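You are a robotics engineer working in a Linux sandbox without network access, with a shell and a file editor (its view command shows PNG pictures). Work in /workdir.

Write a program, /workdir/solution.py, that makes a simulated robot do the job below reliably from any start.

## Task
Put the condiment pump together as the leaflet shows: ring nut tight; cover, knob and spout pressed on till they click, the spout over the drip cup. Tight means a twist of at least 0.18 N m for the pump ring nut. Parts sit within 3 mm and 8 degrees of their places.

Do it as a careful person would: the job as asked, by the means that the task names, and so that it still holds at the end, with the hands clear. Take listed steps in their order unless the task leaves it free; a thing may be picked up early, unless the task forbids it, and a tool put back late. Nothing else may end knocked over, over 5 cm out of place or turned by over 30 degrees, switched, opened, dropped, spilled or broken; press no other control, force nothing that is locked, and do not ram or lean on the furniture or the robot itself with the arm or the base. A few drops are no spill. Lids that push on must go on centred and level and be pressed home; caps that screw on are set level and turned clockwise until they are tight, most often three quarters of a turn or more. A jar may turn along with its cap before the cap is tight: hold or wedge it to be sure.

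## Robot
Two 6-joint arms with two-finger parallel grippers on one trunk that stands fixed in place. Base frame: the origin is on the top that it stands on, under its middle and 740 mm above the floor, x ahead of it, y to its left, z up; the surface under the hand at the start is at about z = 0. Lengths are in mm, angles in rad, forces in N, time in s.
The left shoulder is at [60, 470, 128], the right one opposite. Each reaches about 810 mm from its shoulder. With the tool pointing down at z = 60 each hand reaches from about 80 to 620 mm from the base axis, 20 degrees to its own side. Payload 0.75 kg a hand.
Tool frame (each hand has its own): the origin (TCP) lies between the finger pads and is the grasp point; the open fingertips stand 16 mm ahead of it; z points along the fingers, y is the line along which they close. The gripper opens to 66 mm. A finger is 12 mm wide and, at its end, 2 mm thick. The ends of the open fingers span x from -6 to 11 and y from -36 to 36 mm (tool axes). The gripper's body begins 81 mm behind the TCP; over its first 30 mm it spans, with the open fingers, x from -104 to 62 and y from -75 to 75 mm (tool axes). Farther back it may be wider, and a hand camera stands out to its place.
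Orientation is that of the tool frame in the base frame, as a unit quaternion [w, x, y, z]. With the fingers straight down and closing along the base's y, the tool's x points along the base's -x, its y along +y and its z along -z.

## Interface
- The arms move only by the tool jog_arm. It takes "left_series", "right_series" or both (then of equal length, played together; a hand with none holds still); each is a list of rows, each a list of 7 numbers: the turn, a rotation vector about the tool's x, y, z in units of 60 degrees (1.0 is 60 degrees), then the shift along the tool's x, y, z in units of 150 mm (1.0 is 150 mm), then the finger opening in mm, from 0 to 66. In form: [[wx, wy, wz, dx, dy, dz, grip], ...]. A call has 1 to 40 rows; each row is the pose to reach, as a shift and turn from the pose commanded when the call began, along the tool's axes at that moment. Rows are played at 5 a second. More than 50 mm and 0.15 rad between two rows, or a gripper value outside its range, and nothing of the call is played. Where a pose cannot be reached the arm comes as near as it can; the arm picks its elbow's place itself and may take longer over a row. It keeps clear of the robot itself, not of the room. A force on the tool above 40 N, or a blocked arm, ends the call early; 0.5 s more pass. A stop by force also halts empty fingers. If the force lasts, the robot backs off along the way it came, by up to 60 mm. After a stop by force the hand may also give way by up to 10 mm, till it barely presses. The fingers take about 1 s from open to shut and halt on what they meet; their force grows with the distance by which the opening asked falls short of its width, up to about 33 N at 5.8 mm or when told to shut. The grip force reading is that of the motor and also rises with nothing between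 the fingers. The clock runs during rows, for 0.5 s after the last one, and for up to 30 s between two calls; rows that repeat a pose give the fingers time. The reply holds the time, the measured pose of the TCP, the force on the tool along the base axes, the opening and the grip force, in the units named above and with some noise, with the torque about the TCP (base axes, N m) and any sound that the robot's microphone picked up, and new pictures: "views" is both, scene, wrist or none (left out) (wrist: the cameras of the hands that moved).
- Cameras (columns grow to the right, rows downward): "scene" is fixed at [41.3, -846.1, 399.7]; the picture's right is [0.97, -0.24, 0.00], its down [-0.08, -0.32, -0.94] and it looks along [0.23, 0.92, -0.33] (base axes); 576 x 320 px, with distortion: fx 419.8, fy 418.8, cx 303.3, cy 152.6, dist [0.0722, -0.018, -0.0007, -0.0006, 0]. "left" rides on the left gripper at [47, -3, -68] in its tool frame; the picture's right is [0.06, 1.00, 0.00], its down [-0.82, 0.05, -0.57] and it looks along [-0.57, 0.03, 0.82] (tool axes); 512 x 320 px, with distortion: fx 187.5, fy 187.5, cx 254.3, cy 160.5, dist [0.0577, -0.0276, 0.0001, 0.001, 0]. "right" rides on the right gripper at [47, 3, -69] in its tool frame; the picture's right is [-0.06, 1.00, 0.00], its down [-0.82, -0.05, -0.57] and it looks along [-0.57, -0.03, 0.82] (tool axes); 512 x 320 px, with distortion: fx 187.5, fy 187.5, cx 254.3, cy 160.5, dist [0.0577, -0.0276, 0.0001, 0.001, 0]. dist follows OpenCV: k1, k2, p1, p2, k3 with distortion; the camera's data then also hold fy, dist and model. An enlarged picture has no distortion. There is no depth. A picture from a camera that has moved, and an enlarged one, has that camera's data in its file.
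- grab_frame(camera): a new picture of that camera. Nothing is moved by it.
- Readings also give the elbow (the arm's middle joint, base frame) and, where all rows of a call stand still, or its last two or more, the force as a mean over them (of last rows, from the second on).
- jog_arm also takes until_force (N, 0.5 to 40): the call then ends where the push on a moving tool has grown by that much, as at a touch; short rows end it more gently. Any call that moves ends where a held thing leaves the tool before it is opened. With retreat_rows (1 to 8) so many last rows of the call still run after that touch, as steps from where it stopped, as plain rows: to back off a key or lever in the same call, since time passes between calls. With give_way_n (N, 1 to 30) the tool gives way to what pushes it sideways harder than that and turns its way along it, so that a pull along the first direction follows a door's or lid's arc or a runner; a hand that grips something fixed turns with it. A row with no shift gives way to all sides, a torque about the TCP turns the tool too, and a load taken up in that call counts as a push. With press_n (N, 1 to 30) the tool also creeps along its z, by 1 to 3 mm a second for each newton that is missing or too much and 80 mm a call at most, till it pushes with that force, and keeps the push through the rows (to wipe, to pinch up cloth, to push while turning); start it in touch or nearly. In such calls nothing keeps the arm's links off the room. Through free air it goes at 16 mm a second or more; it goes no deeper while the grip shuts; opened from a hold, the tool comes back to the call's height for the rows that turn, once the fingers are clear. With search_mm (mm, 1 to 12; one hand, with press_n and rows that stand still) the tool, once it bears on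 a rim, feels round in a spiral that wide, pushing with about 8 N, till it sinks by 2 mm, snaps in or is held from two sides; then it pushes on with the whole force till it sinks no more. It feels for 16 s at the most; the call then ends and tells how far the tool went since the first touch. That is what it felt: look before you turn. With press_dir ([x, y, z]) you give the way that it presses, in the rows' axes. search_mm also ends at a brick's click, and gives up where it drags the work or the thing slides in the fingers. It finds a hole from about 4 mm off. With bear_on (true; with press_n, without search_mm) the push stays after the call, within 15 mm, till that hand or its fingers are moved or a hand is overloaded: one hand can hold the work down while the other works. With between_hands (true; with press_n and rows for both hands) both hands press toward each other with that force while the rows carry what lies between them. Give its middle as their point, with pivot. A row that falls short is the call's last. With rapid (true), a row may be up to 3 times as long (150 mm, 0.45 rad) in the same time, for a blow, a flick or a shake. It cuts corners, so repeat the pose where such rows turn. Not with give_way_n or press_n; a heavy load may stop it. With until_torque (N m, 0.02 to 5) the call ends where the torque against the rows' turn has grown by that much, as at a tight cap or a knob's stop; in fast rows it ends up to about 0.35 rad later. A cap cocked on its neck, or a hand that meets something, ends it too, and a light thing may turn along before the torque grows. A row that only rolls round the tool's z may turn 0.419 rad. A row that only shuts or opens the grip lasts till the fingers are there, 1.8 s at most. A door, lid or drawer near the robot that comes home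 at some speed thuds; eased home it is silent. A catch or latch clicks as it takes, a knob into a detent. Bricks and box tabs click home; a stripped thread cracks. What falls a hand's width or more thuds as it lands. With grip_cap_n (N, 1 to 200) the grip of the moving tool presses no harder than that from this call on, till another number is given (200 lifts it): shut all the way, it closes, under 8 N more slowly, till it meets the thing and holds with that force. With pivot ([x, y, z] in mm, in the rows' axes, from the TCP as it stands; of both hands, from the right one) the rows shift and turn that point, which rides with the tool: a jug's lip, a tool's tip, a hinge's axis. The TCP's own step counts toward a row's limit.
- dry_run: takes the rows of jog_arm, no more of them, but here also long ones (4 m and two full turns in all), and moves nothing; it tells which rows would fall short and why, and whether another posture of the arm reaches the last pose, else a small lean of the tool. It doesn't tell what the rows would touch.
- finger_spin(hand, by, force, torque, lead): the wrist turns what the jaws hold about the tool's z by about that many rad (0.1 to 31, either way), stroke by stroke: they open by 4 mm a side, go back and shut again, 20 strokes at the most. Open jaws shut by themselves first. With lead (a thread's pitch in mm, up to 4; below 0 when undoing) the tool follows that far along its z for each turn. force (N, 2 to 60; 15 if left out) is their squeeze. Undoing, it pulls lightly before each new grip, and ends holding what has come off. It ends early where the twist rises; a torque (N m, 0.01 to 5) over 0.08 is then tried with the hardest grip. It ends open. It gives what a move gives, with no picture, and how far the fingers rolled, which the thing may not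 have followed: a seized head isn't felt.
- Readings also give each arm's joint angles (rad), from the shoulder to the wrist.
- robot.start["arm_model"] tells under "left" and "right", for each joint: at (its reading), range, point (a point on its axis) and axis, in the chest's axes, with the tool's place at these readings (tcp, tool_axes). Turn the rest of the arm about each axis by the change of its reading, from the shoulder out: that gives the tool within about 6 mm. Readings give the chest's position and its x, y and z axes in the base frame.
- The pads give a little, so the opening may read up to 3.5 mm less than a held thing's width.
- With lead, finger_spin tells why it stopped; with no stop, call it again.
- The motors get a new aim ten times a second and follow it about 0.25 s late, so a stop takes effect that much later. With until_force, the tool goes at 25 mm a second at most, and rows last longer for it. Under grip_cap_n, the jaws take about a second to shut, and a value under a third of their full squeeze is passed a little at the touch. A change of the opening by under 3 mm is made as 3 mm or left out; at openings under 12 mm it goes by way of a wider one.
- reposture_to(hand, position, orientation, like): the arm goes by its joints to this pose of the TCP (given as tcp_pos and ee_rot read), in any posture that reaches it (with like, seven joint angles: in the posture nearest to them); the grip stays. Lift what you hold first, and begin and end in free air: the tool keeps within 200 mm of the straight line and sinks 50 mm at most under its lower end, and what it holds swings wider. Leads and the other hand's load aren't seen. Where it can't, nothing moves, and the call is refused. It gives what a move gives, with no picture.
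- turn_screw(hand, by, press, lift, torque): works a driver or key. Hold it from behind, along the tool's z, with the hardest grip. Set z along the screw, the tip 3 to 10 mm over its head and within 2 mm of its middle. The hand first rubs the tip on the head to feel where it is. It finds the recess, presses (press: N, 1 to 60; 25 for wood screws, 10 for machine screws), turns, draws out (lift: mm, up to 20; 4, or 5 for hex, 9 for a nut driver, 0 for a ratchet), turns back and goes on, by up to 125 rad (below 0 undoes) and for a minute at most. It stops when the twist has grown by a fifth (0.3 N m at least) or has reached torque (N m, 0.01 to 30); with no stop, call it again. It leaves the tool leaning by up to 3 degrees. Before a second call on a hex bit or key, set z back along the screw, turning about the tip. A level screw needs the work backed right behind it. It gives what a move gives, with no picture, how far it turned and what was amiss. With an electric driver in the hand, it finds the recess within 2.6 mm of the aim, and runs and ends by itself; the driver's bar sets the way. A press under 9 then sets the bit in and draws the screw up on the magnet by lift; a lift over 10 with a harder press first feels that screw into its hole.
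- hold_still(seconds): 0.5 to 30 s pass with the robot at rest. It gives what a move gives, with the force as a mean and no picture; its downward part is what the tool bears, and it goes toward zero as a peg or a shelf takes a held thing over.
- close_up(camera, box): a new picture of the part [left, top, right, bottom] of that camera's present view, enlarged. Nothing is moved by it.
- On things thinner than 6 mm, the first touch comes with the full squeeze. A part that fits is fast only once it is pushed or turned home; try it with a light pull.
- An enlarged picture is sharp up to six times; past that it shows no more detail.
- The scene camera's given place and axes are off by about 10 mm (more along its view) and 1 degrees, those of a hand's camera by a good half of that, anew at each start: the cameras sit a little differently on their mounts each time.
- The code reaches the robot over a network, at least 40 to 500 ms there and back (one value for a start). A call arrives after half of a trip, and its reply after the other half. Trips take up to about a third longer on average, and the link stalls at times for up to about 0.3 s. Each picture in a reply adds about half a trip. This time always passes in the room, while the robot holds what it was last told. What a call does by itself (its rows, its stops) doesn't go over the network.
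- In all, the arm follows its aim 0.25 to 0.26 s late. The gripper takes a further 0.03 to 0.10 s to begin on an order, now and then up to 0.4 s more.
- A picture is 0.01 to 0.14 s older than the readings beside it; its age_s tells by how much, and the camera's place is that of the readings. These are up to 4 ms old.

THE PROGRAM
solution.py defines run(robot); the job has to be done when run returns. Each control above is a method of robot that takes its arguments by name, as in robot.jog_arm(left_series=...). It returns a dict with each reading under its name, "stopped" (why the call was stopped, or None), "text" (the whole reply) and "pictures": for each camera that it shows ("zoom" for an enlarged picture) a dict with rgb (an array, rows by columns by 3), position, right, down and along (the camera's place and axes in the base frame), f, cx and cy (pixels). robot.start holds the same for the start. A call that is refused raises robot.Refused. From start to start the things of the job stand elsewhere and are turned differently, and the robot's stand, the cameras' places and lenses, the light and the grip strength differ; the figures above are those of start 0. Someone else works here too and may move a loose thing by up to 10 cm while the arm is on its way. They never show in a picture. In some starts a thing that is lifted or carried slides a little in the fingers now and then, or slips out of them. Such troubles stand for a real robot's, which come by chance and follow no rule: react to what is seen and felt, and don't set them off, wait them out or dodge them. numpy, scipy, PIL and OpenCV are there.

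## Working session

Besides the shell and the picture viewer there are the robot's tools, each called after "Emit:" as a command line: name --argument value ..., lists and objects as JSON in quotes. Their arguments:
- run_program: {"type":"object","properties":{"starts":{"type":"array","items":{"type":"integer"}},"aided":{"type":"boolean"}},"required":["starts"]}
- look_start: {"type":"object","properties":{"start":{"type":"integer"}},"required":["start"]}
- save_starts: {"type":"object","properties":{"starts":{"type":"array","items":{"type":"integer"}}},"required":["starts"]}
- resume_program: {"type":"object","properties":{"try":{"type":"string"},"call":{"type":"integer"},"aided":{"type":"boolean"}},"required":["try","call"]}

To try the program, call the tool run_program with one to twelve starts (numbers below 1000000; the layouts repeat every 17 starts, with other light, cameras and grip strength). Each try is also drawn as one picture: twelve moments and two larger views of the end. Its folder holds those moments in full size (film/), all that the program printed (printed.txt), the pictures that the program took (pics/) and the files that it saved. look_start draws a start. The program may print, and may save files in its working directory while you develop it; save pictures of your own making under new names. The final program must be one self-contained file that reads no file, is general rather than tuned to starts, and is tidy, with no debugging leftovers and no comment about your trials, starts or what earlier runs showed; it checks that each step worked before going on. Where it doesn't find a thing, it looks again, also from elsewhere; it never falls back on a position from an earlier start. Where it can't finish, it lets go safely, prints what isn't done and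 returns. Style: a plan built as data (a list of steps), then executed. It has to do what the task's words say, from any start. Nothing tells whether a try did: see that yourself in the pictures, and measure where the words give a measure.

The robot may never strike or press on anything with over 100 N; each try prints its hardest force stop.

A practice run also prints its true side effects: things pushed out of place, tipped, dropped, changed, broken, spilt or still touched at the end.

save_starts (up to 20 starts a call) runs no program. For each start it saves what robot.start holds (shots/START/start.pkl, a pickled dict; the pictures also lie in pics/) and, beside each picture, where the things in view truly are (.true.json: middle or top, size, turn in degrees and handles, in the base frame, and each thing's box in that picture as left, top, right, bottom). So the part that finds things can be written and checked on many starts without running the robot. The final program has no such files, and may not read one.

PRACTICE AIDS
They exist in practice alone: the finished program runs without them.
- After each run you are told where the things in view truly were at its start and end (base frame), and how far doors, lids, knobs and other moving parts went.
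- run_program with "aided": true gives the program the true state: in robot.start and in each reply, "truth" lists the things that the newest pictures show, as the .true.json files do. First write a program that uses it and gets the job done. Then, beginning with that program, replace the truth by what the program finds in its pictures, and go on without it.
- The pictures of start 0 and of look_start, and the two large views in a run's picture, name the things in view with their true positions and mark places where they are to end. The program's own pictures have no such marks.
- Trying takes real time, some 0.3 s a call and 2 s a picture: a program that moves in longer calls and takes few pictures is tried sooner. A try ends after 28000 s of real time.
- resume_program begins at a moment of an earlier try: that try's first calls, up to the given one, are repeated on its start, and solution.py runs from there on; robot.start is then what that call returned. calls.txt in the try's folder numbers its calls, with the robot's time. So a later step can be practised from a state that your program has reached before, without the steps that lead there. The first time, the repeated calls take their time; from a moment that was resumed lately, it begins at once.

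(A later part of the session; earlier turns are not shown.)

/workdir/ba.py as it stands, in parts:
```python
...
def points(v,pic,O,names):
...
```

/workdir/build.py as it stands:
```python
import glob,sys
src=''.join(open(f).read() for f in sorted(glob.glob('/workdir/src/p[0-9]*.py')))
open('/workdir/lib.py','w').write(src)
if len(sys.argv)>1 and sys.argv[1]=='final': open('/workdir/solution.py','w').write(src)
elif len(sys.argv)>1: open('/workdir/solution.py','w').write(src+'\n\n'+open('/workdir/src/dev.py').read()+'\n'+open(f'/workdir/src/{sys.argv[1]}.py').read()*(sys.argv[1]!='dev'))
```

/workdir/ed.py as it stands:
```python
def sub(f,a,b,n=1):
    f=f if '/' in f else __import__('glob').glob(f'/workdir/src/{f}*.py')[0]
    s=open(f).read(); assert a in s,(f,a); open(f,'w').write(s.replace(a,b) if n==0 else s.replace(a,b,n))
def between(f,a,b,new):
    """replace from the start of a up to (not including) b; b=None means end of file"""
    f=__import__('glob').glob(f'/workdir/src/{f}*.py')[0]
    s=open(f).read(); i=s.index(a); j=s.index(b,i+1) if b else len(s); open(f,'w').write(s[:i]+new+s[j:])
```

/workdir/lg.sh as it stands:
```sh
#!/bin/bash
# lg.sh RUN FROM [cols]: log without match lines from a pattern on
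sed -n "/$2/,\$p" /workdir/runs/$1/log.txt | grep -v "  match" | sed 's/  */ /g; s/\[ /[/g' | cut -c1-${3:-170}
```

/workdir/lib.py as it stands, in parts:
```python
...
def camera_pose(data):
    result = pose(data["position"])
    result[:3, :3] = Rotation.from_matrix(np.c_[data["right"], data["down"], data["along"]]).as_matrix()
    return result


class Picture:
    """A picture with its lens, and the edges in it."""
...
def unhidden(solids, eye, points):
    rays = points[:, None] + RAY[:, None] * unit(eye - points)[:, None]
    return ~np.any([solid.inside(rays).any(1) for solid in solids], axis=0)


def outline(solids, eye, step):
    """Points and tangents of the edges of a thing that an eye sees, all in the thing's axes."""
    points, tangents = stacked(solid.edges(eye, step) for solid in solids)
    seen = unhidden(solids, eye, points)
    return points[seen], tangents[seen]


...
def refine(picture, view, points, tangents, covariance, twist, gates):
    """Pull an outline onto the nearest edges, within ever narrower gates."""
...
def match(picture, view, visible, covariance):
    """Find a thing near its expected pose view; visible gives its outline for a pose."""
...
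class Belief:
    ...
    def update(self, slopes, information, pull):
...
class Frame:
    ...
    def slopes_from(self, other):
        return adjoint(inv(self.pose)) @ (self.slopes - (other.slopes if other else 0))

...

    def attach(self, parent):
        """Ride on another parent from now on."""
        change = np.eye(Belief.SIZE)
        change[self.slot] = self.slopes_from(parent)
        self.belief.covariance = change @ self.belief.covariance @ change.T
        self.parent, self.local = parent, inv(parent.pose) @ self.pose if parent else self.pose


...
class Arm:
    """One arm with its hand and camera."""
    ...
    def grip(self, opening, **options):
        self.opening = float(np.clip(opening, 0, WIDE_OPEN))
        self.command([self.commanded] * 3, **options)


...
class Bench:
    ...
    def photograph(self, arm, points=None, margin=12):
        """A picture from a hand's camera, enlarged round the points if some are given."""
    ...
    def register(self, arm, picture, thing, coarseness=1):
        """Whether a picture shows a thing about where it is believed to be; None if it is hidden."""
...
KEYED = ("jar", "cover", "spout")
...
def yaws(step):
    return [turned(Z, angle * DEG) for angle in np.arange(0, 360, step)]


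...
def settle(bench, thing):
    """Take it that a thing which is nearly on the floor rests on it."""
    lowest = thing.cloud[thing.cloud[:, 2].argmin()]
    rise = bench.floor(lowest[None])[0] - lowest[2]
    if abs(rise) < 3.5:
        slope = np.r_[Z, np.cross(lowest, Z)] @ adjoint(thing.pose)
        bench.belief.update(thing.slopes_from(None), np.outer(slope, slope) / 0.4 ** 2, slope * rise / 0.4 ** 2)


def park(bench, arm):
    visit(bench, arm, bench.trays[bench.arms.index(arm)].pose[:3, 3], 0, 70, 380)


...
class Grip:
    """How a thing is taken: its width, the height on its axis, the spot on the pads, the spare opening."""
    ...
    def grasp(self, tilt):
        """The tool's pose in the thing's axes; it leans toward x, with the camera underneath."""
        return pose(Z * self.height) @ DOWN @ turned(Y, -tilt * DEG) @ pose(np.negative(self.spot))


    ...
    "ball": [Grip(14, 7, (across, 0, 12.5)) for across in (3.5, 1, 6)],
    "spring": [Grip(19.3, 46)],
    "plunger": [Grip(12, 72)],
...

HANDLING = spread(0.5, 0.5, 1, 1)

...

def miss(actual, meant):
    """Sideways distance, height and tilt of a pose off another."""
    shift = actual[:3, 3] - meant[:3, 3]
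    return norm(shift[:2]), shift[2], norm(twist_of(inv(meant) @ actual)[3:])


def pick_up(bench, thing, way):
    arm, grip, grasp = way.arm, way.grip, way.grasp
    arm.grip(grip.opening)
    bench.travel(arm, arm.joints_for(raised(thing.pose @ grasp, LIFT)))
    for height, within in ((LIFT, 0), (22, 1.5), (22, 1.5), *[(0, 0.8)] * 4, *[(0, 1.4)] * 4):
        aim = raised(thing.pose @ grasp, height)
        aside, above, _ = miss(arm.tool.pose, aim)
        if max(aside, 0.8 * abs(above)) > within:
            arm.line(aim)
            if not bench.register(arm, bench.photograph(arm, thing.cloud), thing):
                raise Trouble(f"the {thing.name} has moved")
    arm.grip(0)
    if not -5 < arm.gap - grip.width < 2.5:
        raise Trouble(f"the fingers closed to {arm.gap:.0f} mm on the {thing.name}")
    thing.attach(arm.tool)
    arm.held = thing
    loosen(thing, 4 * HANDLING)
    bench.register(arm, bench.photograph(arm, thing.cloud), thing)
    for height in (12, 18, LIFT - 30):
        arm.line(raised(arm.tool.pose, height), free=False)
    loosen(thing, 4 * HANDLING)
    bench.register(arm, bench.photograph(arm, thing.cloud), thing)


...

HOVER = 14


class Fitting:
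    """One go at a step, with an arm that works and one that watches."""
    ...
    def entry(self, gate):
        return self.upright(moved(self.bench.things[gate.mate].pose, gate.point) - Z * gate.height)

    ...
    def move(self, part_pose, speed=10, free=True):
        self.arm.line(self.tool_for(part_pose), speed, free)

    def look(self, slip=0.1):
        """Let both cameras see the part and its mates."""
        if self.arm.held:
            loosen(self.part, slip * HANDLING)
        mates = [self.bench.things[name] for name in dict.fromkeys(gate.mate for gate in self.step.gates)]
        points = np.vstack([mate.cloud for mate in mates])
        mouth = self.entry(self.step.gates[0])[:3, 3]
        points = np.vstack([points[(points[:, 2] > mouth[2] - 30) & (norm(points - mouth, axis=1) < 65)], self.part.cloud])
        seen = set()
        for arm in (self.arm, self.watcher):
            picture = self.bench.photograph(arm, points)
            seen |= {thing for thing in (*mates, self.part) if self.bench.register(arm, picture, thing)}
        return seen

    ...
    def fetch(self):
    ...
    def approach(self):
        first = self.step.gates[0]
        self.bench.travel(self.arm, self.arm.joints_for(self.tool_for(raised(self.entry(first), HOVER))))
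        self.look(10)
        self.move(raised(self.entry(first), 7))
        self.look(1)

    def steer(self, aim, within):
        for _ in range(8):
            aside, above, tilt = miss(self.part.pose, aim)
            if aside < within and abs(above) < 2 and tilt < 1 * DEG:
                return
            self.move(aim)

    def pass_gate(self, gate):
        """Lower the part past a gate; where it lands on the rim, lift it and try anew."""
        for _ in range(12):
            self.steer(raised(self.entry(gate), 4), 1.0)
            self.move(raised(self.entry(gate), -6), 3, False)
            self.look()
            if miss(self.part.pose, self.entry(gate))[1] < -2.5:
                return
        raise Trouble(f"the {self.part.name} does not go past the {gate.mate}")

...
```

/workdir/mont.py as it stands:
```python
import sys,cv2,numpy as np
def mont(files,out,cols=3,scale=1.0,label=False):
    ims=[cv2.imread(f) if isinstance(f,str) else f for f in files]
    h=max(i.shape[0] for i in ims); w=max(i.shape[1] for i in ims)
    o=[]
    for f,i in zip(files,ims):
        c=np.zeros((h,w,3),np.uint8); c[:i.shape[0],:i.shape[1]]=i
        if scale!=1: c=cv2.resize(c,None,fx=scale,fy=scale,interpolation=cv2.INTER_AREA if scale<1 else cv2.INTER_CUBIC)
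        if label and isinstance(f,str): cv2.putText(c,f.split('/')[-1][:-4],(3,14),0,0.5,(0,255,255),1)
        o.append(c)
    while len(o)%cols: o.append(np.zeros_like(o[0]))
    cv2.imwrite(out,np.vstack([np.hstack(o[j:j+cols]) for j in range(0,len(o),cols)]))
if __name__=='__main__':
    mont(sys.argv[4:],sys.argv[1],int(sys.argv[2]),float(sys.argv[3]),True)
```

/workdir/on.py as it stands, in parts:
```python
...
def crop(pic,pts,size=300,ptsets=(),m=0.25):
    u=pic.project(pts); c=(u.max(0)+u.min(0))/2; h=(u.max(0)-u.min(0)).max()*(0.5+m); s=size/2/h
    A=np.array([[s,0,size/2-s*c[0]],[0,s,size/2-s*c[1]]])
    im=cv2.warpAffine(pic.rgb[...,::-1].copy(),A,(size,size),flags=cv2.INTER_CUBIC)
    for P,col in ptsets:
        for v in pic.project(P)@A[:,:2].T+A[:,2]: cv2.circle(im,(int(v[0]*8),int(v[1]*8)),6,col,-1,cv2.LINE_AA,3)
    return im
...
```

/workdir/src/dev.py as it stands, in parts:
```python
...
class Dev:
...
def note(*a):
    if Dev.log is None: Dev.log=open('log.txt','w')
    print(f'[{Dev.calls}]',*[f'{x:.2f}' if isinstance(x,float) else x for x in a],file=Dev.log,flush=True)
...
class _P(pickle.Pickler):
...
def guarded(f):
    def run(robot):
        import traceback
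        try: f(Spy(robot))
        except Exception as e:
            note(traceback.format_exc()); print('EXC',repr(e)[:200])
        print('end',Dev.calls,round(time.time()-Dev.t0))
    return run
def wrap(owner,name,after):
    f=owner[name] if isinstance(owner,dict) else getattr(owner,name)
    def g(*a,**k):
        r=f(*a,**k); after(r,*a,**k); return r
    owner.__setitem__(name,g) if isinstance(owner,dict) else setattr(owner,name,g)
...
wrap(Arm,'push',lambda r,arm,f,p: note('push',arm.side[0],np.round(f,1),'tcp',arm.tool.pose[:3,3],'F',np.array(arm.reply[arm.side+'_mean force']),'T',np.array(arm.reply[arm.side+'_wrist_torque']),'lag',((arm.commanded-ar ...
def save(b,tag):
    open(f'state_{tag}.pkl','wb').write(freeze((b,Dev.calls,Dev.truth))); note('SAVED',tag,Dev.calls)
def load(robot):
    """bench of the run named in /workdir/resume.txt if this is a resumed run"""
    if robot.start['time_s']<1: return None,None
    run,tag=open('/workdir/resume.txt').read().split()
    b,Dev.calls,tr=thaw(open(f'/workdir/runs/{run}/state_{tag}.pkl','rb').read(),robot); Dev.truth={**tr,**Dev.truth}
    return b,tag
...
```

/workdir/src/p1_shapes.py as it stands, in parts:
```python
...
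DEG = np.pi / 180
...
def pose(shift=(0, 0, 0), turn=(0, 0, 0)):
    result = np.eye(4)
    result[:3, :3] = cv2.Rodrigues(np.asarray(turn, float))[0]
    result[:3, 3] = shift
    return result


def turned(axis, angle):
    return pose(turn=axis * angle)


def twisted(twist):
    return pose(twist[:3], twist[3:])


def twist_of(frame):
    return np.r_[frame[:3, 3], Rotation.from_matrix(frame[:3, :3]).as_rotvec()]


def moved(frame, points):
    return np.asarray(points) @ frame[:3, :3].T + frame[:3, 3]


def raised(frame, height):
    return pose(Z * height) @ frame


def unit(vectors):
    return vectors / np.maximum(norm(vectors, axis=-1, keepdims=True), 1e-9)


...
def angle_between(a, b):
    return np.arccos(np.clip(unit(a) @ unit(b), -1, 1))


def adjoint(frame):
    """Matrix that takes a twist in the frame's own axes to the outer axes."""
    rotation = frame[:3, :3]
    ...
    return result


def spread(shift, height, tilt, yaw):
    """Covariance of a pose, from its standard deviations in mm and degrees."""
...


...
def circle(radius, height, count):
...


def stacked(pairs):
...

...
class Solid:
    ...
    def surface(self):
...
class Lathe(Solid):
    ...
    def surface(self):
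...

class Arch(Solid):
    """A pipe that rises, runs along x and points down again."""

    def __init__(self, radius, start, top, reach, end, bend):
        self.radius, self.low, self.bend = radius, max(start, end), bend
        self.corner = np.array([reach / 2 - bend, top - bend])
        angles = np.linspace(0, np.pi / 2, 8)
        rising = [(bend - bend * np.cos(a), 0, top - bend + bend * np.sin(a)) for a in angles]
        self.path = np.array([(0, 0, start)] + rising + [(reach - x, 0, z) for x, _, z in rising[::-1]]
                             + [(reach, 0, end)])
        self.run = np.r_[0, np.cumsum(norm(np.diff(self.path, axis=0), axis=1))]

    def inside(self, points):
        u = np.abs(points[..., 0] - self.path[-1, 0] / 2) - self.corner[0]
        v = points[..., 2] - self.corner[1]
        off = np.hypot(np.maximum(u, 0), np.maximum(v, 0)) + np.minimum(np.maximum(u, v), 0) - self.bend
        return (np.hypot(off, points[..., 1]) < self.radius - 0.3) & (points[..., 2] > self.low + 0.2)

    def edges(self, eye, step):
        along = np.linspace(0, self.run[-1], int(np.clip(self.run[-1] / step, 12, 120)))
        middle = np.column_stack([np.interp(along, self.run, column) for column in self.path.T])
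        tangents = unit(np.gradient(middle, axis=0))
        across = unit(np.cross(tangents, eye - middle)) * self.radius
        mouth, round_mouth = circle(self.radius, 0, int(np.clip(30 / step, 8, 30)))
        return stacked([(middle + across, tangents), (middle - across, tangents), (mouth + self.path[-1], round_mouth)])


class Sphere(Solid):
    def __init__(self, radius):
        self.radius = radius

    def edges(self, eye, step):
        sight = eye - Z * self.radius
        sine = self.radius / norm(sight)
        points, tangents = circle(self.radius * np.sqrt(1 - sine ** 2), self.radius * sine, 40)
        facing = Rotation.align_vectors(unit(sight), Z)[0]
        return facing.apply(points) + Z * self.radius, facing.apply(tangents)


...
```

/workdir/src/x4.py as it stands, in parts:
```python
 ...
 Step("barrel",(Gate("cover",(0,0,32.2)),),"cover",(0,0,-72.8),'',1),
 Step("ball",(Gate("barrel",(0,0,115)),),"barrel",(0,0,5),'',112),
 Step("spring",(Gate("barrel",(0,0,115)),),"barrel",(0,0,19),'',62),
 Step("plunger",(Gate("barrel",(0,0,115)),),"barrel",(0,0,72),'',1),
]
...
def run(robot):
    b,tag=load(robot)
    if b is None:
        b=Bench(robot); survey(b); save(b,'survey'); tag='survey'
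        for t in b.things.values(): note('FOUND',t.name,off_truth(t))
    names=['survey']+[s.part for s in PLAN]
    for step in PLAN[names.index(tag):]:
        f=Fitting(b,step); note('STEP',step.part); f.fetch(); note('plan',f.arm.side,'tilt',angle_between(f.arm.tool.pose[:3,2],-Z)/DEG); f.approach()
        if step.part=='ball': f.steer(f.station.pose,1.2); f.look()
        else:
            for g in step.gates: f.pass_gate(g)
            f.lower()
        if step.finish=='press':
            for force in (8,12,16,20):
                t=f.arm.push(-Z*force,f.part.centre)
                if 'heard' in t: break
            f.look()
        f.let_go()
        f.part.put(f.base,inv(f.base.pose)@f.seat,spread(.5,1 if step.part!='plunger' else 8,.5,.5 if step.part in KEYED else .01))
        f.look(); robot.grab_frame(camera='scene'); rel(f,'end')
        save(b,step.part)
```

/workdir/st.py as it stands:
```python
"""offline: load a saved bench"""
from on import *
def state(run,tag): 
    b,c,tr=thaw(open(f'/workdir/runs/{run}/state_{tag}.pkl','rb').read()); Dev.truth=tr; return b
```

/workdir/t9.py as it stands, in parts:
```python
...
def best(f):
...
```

View /workdir/v/a.png

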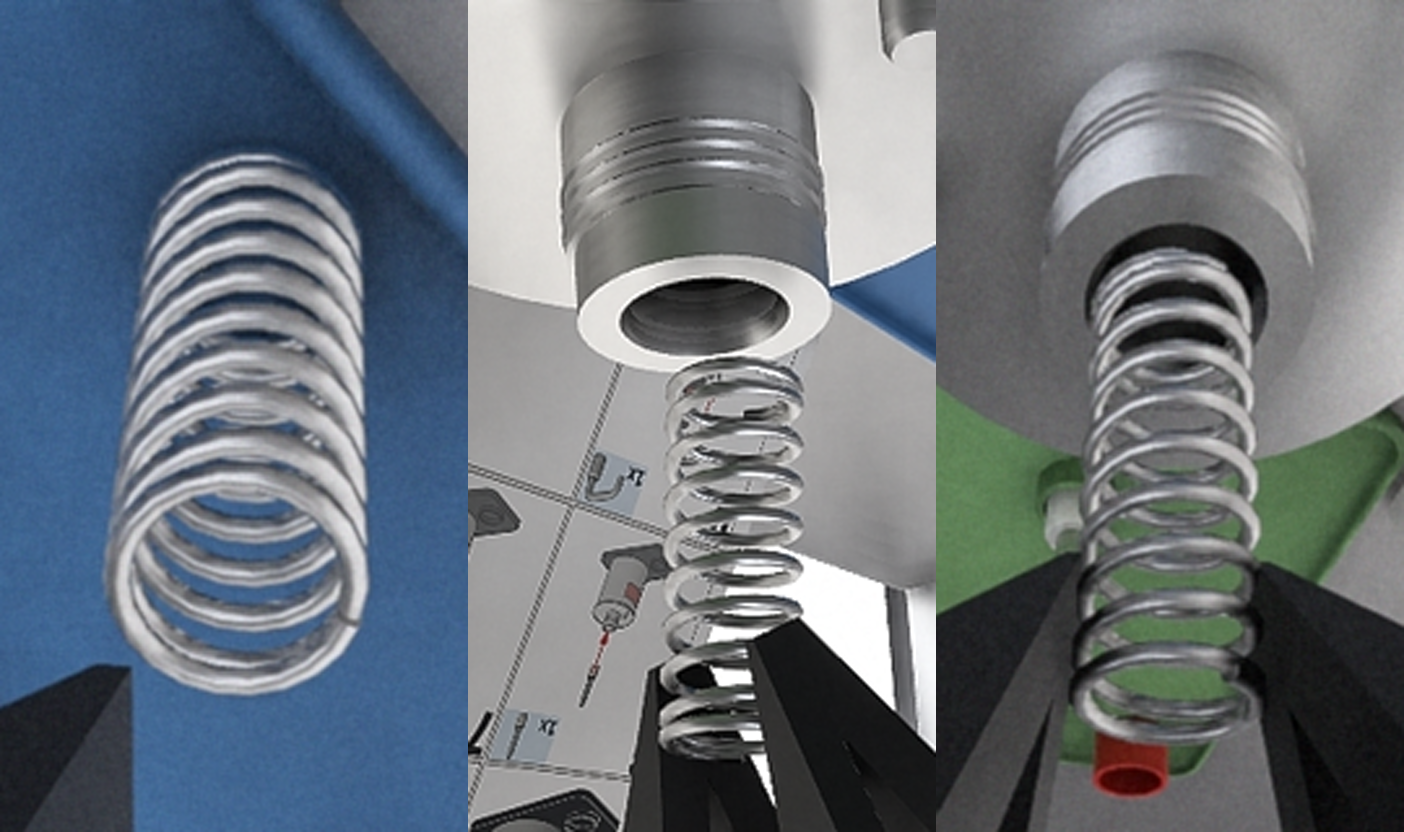

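```bash
cd /workdir && python3 - <<'E'
from ed import *
between('p1','class Arch(Solid)','class Sphere','''def pipe_edges(middle, radius, eye):
    """The two edges of a pipe that runs through these points."""
    tangents = unit(np.gradient(middle, axis=0))
    across = unit(np.cross(tangents, eye - middle)) * radius
    return [(middle + across, tangents), (middle - across, tangents)]


class Arch(Solid):
    """A pipe that rises, runs along x and points down again."""

    def __init__(self, radius, start, top, reach, end, bend):
        self.radius, self.low, self.bend = radius, max(start, end), bend
        self.corner = np.array([reach / 2 - bend, top - bend])
        angles = np.linspace(0, np.pi / 2, 8)
        rising = [(bend - bend * np.cos(a), 0, top - bend + bend * np.sin(a)) for a in angles]
        self.path = np.array([(0, 0, start)] + rising + [(reach - x, 0, z) for x, _, z in rising[::-1]]
                             + [(reach, 0, end)])
        self.run = np.r_[0, np.cumsum(norm(np.diff(self.path, axis=0), axis=1))]

    def inside(self, points):
        u = np.abs(points[..., 0] - self.path[-1, 0] / 2) - self.corner[0]
        v = points[..., 2] - self.corner[1]
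        off = np.hypot(np.maximum(u, 0), np.maximum(v, 0)) + np.minimum(np.maximum(u, v), 0) - self.bend
        return (np.hypot(off, points[..., 1]) < self.radius - 0.3) & (points[..., 2] > self.low + 0.2)

    def edges(self, eye, step):
        along = np.linspace(0, self.run[-1], int(np.clip(self.run[-1] / step, 12, 120)))
        middle = np.column_stack([np.interp(along, self.run, column) for column in self.path.T])
        mouth, round_mouth = circle(self.radius, 0, int(np.clip(30 / step, 8, 30)))
        return stacked(pipe_edges(middle, self.radius, eye) + [(mouth + self.path[-1], round_mouth)])


class Coil(Lathe):
    """A wire wound through given heights at given turns; its far side counts as hidden."""

    def __init__(self, radius, wire, turns, heights):
        outer, top = radius + wire, heights[-1] + wire
        super().__init__([(0, 0), (outer, 0), (outer, top), (0, top)])
        self.radius, self.wire, self.turns, self.heights = radius, wire, turns, heights

    def inside(self, points):
        within = np.hypot(points[..., 0], points[..., 1]) < self.radius - self.wire - 0.3
        return within & (points[..., 2] > self.heights[1]) & (points[..., 2] < self.heights[-2])

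    def edges(self, eye, step):
        turns = np.linspace(0, self.turns[-1], int(self.turns[-1] * np.clip(30 / step, 7.3, 20.3)))
        middle = np.c_[self.radius * np.cos(2 * np.pi * turns), self.radius * np.sin(2 * np.pi * turns),
                       np.interp(turns, self.turns, self.heights)]
        return stacked(pipe_edges(middle, self.wire, eye))


''')
E
python3 build.py; cat > /tmp/a.py <<'E'
import sys; sys.path.insert(0,'/workdir')
from st import *
def pic(n):
    f=f'/workdir/runs/023_start4/pics/{n}_zoom.png'; d=json.load(open(f[:-4]+'.json')); d['rgb']=cv2.imread(f)[...,::-1].copy(); return Picture(d)
def ray(p,u): return unit(np.r_[(np.array(u)-p.middle)/p.focal,1])
# hand-marked end centres in the enlarged strips: (foot, top), diameter px at top/foot
marks={342:((258,245),(238,583),205,258),372:((735-468,385),(728-468,735),138,142),371:((1172-936,305),(1168-936,700),165,198)}
P={};V={}
for n,(a,b,da,db) in marks.items():
    p=P[n]=pic(n); px=lambda u:(u[0]/2.6+166,u[1]/2.6)
    A=ray(p,px(a))*19.6*p.focal[0]/(da/2.6); B=ray(p,px(b))*19.6*p.focal[0]/(db/2.6)
    z=unit(B-A); print(norm(B-A)); R=Rotation.align_vectors(z,Z)[0].as_matrix(); T=np.eye(4); T[:3,:3]=R; T[:3,3]=(A+B)/2-27.5*z; V[n]=T
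def fitone(n,coil,T,cov,ys):
    p=P[n]; vis=lambda v:outline([coil],inv(v)[:3,3],1.2); best=None
    for y in ys:
        v=T@y; m=match(p,v,vis,cov) if len(ys)>1 else refine(p,v,*vis(v),cov,np.zeros(6),(2,1.5,1.2,1.2,1.2))
        if best is None or m.quality>best[0]: best=(m.quality,v@twisted(m.twist))
    return best
about=adjoint(pose(Z*27)); cov=about@spread(1.5,1.5,3,15)@about.T
res=[]
for n_open in (7,7.5,8,8.5):
    coil=Coil(8.9,0.9,(0,1,1+n_open,2+n_open),(0.9,2.7,52.3,54.1))
    r=[fitone(n,coil,V[n],cov,yaws(45)) for n in P]; print(n_open,[round(x[0],2) for x in r],flush=True); res.append((sum(x[0] for x in r),coil,r))
_,coil,r=max(res,key=lambda x:x[0])
pickle.dump([x[1] for x in r],open('/tmp/sp.pkl','wb'))
cv2.imwrite('/workdir/v/a.png',np.hstack([crop(P[n],moved(T,coil.surface()),560,[(moved(T,outline([coil],inv(T)[:3,3],1.2)[0]),(0,0,255))],0.05)[:,130:430] for n,(q,T) in zip(P,r)]))
E
rm -f v/a.png; time python3 /tmp/a.py
```

```text
52.89443890373169
48.239678126507016
43.99678218091899
7 [np.float64(0.64), np.float64(0.53), np.float64(0.52)]
7.5 [np.float64(0.64), np.float64(0.51), np.float64(0.52)]
8 [np.float64(0.62), np.float64(0.52), np.float64(0.52)]
8.5 [np.float64(0.6), np.float64(0.56), np.float64(0.57)]
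real	0m7.551s
user	0m7.396s
sys	0m0.140s
```

View /workdir/v/a.png

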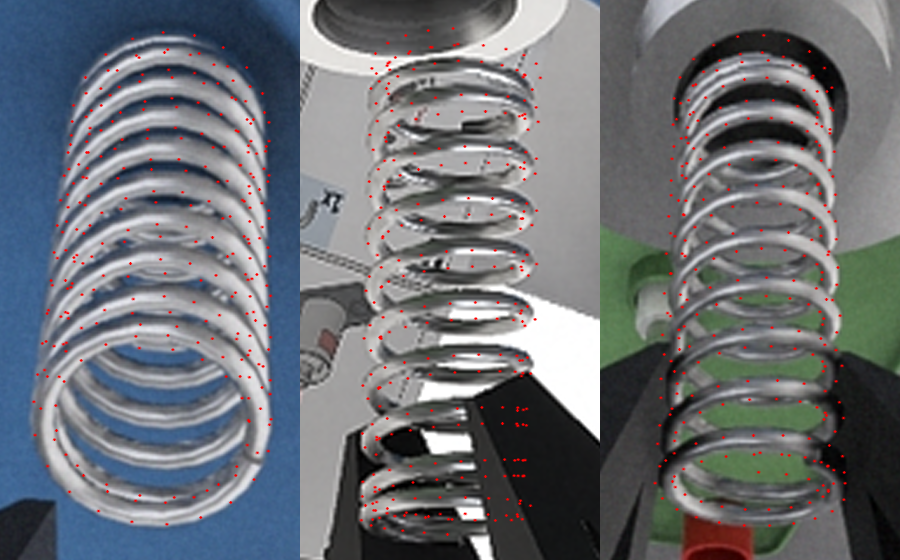

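```bash
cd /workdir && cat >> /tmp/a.py <<'E'
E
cat > /tmp/b.py <<'E'
import sys; sys.path.insert(0,'/workdir')
from st import *
from scipy.optimize import least_squares
def pic(n):
    f=f'/workdir/runs/023_start4/pics/{n}_zoom.png'; d=json.load(open(f[:-4]+'.json')); d['rgb']=cv2.imread(f)[...,::-1].copy(); return Picture(d),camera_pose(d)
P={n:pic(n) for n in (342,345,372,371)}
def dense(coil,eye):
    t=np.linspace(0,coil.turns[-1],int(coil.turns[-1]*36)); m=np.c_[coil.radius*np.cos(2*np.pi*t),HAND*coil.radius*np.sin(2*np.pi*t),np.interp(t,coil.turns,coil.heights)]
    p,tg=stacked(pipe_edges(m,coil.wire,eye)); s=unhidden([coil],eye,p); return p[s],tg[s]
def init(n):
    p,C=P[n]; px=lambda u:(u[0]/2.6+166,u[1]/2.6)
    a,b,d={342:((258,245),(238,583),232),372:((267,385),(260,730),138),371:((236,305),(232,700),182)}[n]
    r=lambda u:np.r_[(np.array(px(u))-p.middle)/p.focal,1]
    up=C[:3,:3].T@Z
    def res(x):
        A=x[:3]; z=unit(up+x[3:]); B=A+53.2*z
        return np.r_[A[:2]/A[2]-r(a)[:2],B[:2]/B[2]-r(b)[:2],19.6/((A+B)[2]/2)-d/2.6/p.focal[0],x[3:]*.03]*p.focal[0]
    x=least_squares(res,np.r_[r(a)*180,0,0,0]).x; z=unit(up+x[3:]); T=np.eye(4); T[:3,:3]=Rotation.align_vectors(z,Z)[0].as_matrix(); T[:3,3]=x[:3]-.9*z; return T
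about=adjoint(pose(Z*27)); cov=about@spread(1,1,2,10)@about.T
def fit(n,coil,T,ys):
    best=(0,T)
    for y in ys:
        v=T@y; m=refine(P[n][0],v,*dense(coil,inv(v)[:3,3]),cov,np.zeros(6),(2,1.5,1.2,1.2,1.2))
        if m.quality>best[0]: best=(m.quality,v@twisted(m.twist))
    return best
mk=lambda x:Coil(x[0],x[1],(0,x[2],x[3]-x[2],x[3]),(x[1],x[1]+x[4],55-x[1]-x[4],55-x[1]))
N=(342,372,371); res=[]
for HAND in (1,-1):
  for tot,e,rise in ((9.5,1,3),(10,1,1.8),(10,1.25,3),(9.5,.75,1.5),(9,.75,1.8),(9,.5,.9)):
    x=np.array([8.9,.9,e,tot,rise]); r=[fit(n,mk(x),init(n),yaws(30)) for n in N]; print(HAND,x,[round(a[0],2) for a in r],flush=True); res.append((sum(a[0] for a in r),HAND,x,r))
s,HAND,x,r=max(res,key=lambda a:a[0]); rng=np.random.default_rng(0)
for i in range(250):
    x2=x+rng.normal(size=5)*[.08,.06,.1,.08,.3]*(rng.random(5)<.5); r2=[fit(n,mk(x2),a[1],[turned(Z,(x[3]-x2[3])*np.pi*HAND)]) for n,a in zip(N,r)]; s2=sum(a[0] for a in r2)
    if s2>s: s,x,r=s2,x2,r2
print(HAND,x,[round(a[0],2) for a in r]); coil=mk(x)
cv2.imwrite('/workdir/v/a.png',np.hstack([crop(P[n][0],moved(T,coil.surface()),560,[(moved(T,dense(coil,inv(T)[:3,3])[0]),(0,0,255))],0.05)[:,130:430] for n,(q,T) in zip(N,r)]))
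E
rm -f v/a.png; time python3 /tmp/b.py
```

```text
1 [8.9 0.9 1.  9.5 3. ] [np.float64(0.63), np.float64(0.6), np.float64(0.56)]
1 [ 8.9  0.9  1.  10.   1.8] [np.float64(0.6), np.float64(0.6), np.float64(0.58)]
1 [ 8.9   0.9   1.25 10.    3.  ] [np.float64(0.62), np.float64(0.61), np.float64(0.56)]
1 [8.9  0.9  0.75 9.5  1.5 ] [np.float64(0.62), np.float64(0.61), np.float64(0.56)]
1 [8.9  0.9  0.75 9.   1.8 ] [np.float64(0.63), np.float64(0.62), np.float64(0.56)]
1 [8.9 0.9 0.5 9.  0.9] [np.float64(0.63), np.float64(0.62), np.float64(0.58)]
-1 [8.9 0.9 1.  9.5 3. ] [np.float64(0.61), np.float64(0.56), np.float64(0.52)]
-1 [ 8.9  0.9  1.  10.   1.8] [np.float64(0.61), np.float64(0.56), np.float64(0.53)]
-1 [ 8.9   0.9   1.25 10.    3.  ] [np.float64(0.62), np.float64(0.56), np.float64(0.52)]
-1 [8.9  0.9  0.75 9.5  1.5 ] [np.float64(0.6), np.float64(0.56), np.float64(0.53)]
-1 [8.9  0.9  0.75 9.   1.8 ] [np.float64(0.58), np.float64(0.57), np.float64(0.53)]
-1 [8.9 0.9 0.5 9.  0.9] [np.float64(0.59), np.float64(0.58), np.float64(0.55)]
1 [8.96 0.65 0.45 8.83 0.64] [np.float64(0.75), np.float64(0.67), np.float64(0.72)]
real	0m8.774s
user	0m8.662s
sys	0m0.079s
```

View /workdir/v/a.png

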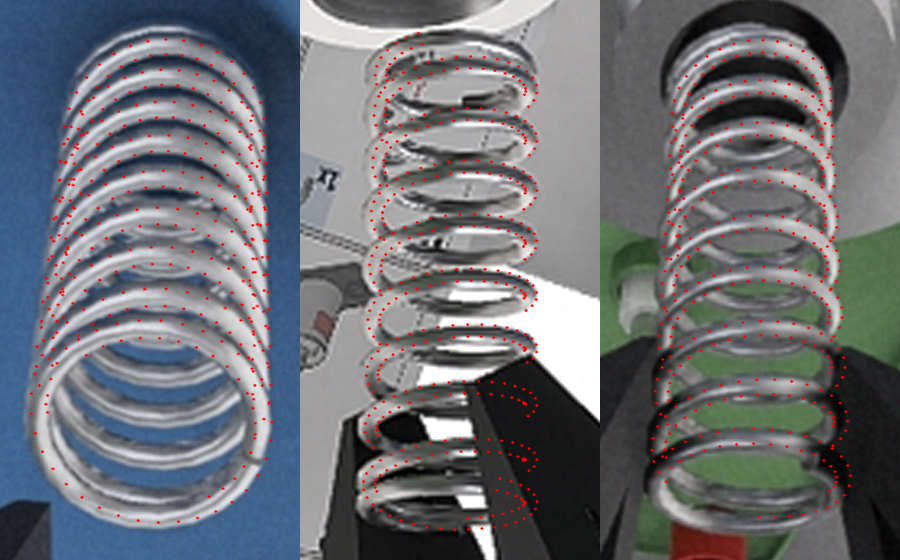

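```bash
cd /workdir && python3 - <<'E'
from ed import *
between('p1','class Coil(','class Sphere','')
between('p1','def pipe_edges','class Arch','')
sub('p1','''        mouth, round_mouth = circle(self.radius, 0, int(np.clip(30 / step, 8, 30)))
        return stacked(pipe_edges(middle, self.radius, eye) + [(mouth + self.path[-1], round_mouth)])
''','''        tangents = unit(np.gradient(middle, axis=0))
        across = unit(np.cross(tangents, eye - middle)) * self.radius
        mouth, round_mouth = circle(self.radius, 0, int(np.clip(30 / step, 8, 30)))
        return stacked([(middle + across, tangents), (middle - across, tangents), (mouth + self.path[-1], round_mouth)])
''')
sub('p6','Grip(19.3, 46)','Grip(19.3, 32)')
between('p6','HANDLING = ','def miss(','''SEIZING = np.diag(np.square([0.7, 1.5, 0.7, 1.5 * DEG, 1.2 * DEG, 1.5 * DEG]))
SLIDING = np.diag(np.square([1, 0.07, 1, 0.1 * DEG, 2 * DEG, 0.1 * DEG]))


def loosen(thing, covariance):
    """Allow for a held thing's having shifted, in the pads' axes; a round thing's own spin doesn't count."""
    to_own = adjoint(inv(thing.local) @ pose(Grip.spot))
    middle = adjoint(pose(thing.middle))
    kept = middle @ np.diag([1, 1, 1, *[thing.name != "ball"] * 2, thing.name in KEYED]) @ inv(middle) @ to_own
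    thing.loosen(kept @ covariance @ kept.T)


def centre_in_hand(thing, grip):
    """Take it that the pads have put a thing's axis midway between them."""
    for height in (grip.height - 15, grip.height + 15):
        slope = np.r_[Y, np.cross(moved(thing.local, Z * height), Y)] @ adjoint(thing.local)
        thing.observe(thing.parent, slope, -moved(thing.local, Z * height)[1], 0.3)


''')
sub('p3','''    def attach(self, parent):''','''    def observe(self, other, slope, change, deviation):
        """Learn that slope times this frame's error, relative to another frame, is about change."""
        weight = slope / deviation ** 2
        self.belief.update(self.slopes_from(other), np.outer(weight, slope), weight * change)

    def attach(self, parent):''')
between('p5','        slope = np.r_[Z, np.cross(lowest, Z)]','def park','''        thing.observe(None, np.r_[Z, np.cross(lowest, Z)] @ adjoint(thing.pose), rise, 0.4)


''')
sub('p6','''    loosen(thing, 4 * HANDLING)
    bench.register(arm, bench.photograph(arm, thing.cloud), thing)
    for''','''    loosen(thing, SEIZING)
    if thing.name == "spring":
        centre_in_hand(thing, grip)
    bench.register(arm, bench.photograph(arm, thing.cloud), thing)
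    for''')
sub('p6','loosen(thing, 4 * HANDLING)','loosen(thing, SLIDING)')
sub('p7','slip * HANDLING','slip ** 2 * SLIDING')
sub('p7','def look(self, slip=0.1)','def look(self, slip=0.2)')
sub('p7','self.look(10)','self.look(2)')
sub('p7','self.look(1)','self.look(0.5)')
sub('p7','''        for _ in range(12):
            self.steer(raised(self.entry(gate), 4), 1.0)
            self.move(raised(self.entry(gate), -6), 3, False)
''','''        for offset in GROPING:
            self.steer(pose(offset + 4 * Z) @ self.entry(gate), 1.0)
            self.move(pose(offset - 6 * Z) @ self.entry(gate), 3, False)
''')
sub('p7','HOVER = 14\n','HOVER = 14\nGROPING = np.vstack([np.zeros((3, 3)), circle(1.3, 0, 5)[0], circle(2.6, 0, 8)[0]])\n')
sub('dev','''def save(b,tag):''','''Dev.moves=[]
_follow=Arm.follow
def follow(self,path,speed=30,free=True):
    q0,c0,est=self.joints,self.commanded,self.friction.estimates.copy(); r=_follow(self,path,speed,free)
    Dev.moves.append(dict(side=self.side,q0=q0,c0=c0,path=np.array(path),q1=self.joints,c1=self.commanded,est=est,speed=speed,free=free,call=Dev.calls,t=self.reply['time_s'])); return r
Arm.follow=follow
def in_hand(r,b,thing,way):
    note('INHAND',thing.name,way.arm.side,'tilt',angle_between(way.grasp[:3,2],-Z)/DEG,'merit',way.merit,'spot',moved(thing.local,Z*way.grip.height),'axis.y',thing.local[1,2]/DEG,'pitch',twist_of(thing.local@way.grasp)[4]/DEG)
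wrap(globals(),'pick_up',in_hand)
def save(b,tag):''')
sub('dev',"        print('end',","        pickle.dump(Dev.moves,open('moves.pkl','wb')); print('end',")
sub('x4','''        f=Fitting(b,step); note('STEP',step.part); f.fetch(); note('plan',f.arm.side,'tilt',angle_between(f.arm.tool.pose[:3,2],-Z)/DEG); f.approach()
''','''        f=Fitting(b,step); note('STEP',step.part)
        try: f.fetch()
        except Trouble as e: note('TROUBLE',e); f.fetch()
        f.approach()
''')
sub('x4','''(0,0,5),'',112)''','''(0,0,2.5),'',114.5)''')
sub('x4','''(0,0,19),'',62)''','''(0,0,15),'',80)''')
sub('x4','''(0,0,72),'',1),''','''(0,0,60),'',1),''')
E
python3 build.py x4 && python3 -c "import solution" && echo "023_start4 ball" > resume.txt
```

```text
(no output)
```

Emit:
resume_program --try "023_start4" --call 298 --aided true

```text
start 4: the program ran to its end; ended at 718 s after 101 calls; force stops 0; side effects: none; picture: runs/024_start4/film.png
truly, at the start (base frame, mm): pump jar middle [337.0, -45.0, 56.0], turned -79.0 degrees; pump barrel middle [451.0, 316.0, 62.0], turned 5.0 degrees; valve ball middle [204.0, 390.0, 11.0], turned -145.0 degrees; pump spring middle [287.0, 435.0, 32.0], turned 30.0 degrees; pump plunger middle [382.0, -220.0, 49.0], turned 90.0 degrees; portion collar middle [294.0, -261.0, 12.0], turned -153.0 degrees; drip cup middle [447.0, -402.0, 19.0], turned -31.0 degrees; pump cover middle [219.0, 290.0, 20.0], turned -90.0 degrees; pump ring nut middle [240.0, -196.0, 17.0], turned -48.0 degrees; pump knob middle [207.0, -327.0, 18.0], turned -2.0 degrees; pump spout middle [344.0, -369.0, 30.0], turned -110.0 degrees; condiment pump leaflet middle [597.0, 10.0, 133.0], turned -90.0 degrees; green drying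 tray middle [327.0, -295.0, 8.0], turned -90.0 degrees; blue drying tray middle [327.0, 315.0, 15.0], turned -90.0 degrees
truly, at the end (base frame, mm): pump jar middle [337.0, -45.0, 56.0], turned -79.0 degrees; pump barrel middle [370.0, -39.0, 89.0], turned -9.0 degrees; valve ball middle [370.0, -39.0, 41.0], turned 59.0 degrees; pump spring middle [371.0, -39.0, 81.0], turned 50.0 degrees; pump plunger middle [370.0, -39.0, 153.0], turned 116.0 degrees; portion collar middle [294.0, -261.0, 12.0], turned -153.0 degrees; drip cup middle [447.0, -402.0, 19.0], turned -31.0 degrees; pump cover middle [371.0, -38.0, 120.0], turned -79.0 degrees; pump ring nut middle [240.0, -196.0, 17.0], turned -48.0 degrees; pump knob middle [207.0, -327.0, 18.0], turned -2.0 degrees; pump spout middle [344.0, -369.0, 30.0], turned -110.0 degrees; condiment pump leaflet middle [597.0, 10.0, 133.0], turned -90.0 degrees; blue drying tray middle [327.0, 315.0, 15.0], turned -90.0 degrees; green drying tray middle [327.0, -295.0, 8.0], turned -90.0 degrees
end 399 338
```

```bash
cd /workdir && ./lg.sh 024_start4 "STEP spring" 150 | grep -E "REL|SOUND|STEP|INHAND|SAVED|TROU"; ./lg.sh 024_start4 "STEP plunger" 130 | grep -E "line|travel" | tail -14; rm -f v/a.png; python3 -c "
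import mont,glob
fs=sorted(glob.glob('runs/024_start4/ov/*plunger.jpg')); g=sorted(glob.glob('runs/024_start4/ov/*spring.jpg'))
mont.mont([g[-8],g[-7]]+fs[-8:-6]+fs[-2:],'v/a.png',3)"
```

```text
[298] STEP spring
[321] INHAND spring left tilt 30.00 merit 22.87 spot [3.26 -0.04 9.01] axis.y 0.02 pitch -1.84
[326] REL ['barrel', 'spring'] spring [-2.62 0.15 114.07 -2.46 1.51 0.04] [160.0, 215.0] 1 age 0 jarz -0.11
[329] REL ['barrel', 'spring'] spring [0.65 0.64 106.07 0.06 -0.02 -0.22] [151.0, 208.0] 4 age 0 jarz -0.11
[334] REL ['barrel', 'spring'] spring [-0.45 0.63 91.89 -0.1 0.55 -0.1 ] [137.0, 194.0] 4 age 0 jarz -0.11
[337] REL ['barrel', 'spring'] spring [0.69 0.44 77.2 0.18 0.01 0.11] [122.0, 179.0] 5 age 0 jarz -0.12
[342] REL ['barrel'] spring [0. 0. 0. 0. 0.01 -0. ] [53.0, 108.0] 0 age 0 jarz -0.13
[343] REL end spring [0. 0. 0. 0. 0.01 -0. ] [53.0, 108.0] 0 age 0 jarz -0.13
[343] SAVED spring 343
[343] STEP plunger
[366] INHAND plunger right tilt 20.00 merit 24.49 spot [3.42 -0.06 8.93] axis.y -0.24 pitch -0.25
[370] REL ['barrel', 'plunger'] plunger [-0.42 1.65 69.31 -0.02 0.17 0.38] [159.0, 250.0] 0 age 0 jarz -0.38
[373] REL ['barrel', 'plunger'] plunger [1.53 -1.15 55.82 -0.01 0.42 -0.29] [146.0, 236.0] 1 age 0 jarz -0.37
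[379] REL ['barrel', 'plunger'] plunger [-0.61 0.28 51.95 -0.11 -0.28 -0. ] [142.0, 232.0] 0 age 0 jarz -0.38
[383] REL ['barrel', 'plunger'] plunger [2.09 2.53 17.65 0.77 -1.38 0.07] [108.0, 199.0] 2 age 0 jarz -0.43
[386] REL ['barrel', 'plunger'] plunger [2.08 2.13 17.75 0.52 -1.01 -0.04] [108.0, 199.0] 1 age 0 jarz -0.46
[389] REL ['barrel', 'plunger'] plunger [2.13 2.61 17.89 0.43 -0.95 -0.12] [108.0, 199.0] 2 age 0 jarz -0.47
[392] REL ['barrel', 'plunger'] plunger [2.53 2.83 17.81 0.77 -1.27 -0.3 ] [108.0, 199.0] 2 age 0 jarz -0.48
[398] REL ['barrel', 'plunger'] plunger [-0.22 -0.21 17.28 -0.1 -0.04 -0. ] [108.0, 198.0] 0 age 0 jarz -0.49
[399] REL end plunger [-0.22 -0.21 17.28 -0.1 -0.04 -0. ] [108.0, 198.0] 0 age 0 jarz -0.49
[399] SAVED plunger 399
[363] line r to [384.1 -217.9 98.5] err [0.21 0.83 -0.77] rot [-0.28 0.14 -0.04] F [1.1 2.1 -1.6] gap 10.60
[364] line r to [384.4 -217.1 115.7] err [-0.62 0.89 -1.58] rot [-0.18 0.21 0.05] F [2.8 1.5 -1.5] gap 10.60
[365] line r to [383.7 -216.2 139.2] err [-1.21 0.35 -1.13] rot [-0.34 0.16 -0.09] F [1.4 1.1 -0.8] gap 10.60
[368] travel r [370. -35. 241.] q [0.93 -0.96 0.79 0.06 1.43 -0.29] err [1. 0. -1. 4. 2. -5.]
[371] line r to [371.3 -36.4 234.4] err [2.71 0.01 -6.01] rot [-0.15 0.38 0.36] F [8.8 11.7 4.2] gap 10.60
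[374] line r to [371.4 -36.2 231.4] err [1.04 -0.44 -1.01] rot [0.07 0.09 0.01] F [3. 2.7 -0.9] gap 10.60
[375] line r to [371.4 -36.2 231.4] err [0.16 0.85 -0.45] rot [-0.12 -0.21 0.14] F [3.1 2.9 -1.4] gap 10.60
[376] line r to [371.4 -36.2 231.4] err [0.33 -0.36 0.77] rot [0.22 0.08 -0.03] F [7.2 8.8 4.2] gap 10.60
[377] line r to [371.4 -36.2 221.4] err [-1.24 -0.04 3.32] rot [0.24 -0.33 -0.09] F [1.8 1.5 0.7] gap 10.60
[381] line r to [371.3 -36.4 173.3] err [0.02 1.57 16.66] rot [0.46 -2.05 -0.22] F [-1.4 -2.3 5.3] gap 10.60
[384] line r to [371.4 -36.1 172.7] err [-0.02 1.61 16.58] rot [0.44 -1.93 -0.11] F [2.7 4.2 10.6] gap 10.60
[387] line r to [371.4 -36.1 172.4] err [-0.08 2.27 16.84] rot [0.42 -1.92 -0.02] F [-4.8 -5.5 4.2] gap 10.60
[390] line r to [371.4 -36.1 172.1] err [-0.04 1.87 16.75] rot [0.46 -2.14 0.16] F [-1.5 -2.2 6.9] gap 10.60
[396] line r to [371.6 -34.4 255.6] err [-1.06 -0.4 2.09] rot [0.17 0.04 -0.01] F [-0.4 1.1 -1.2] gap 21.60
```

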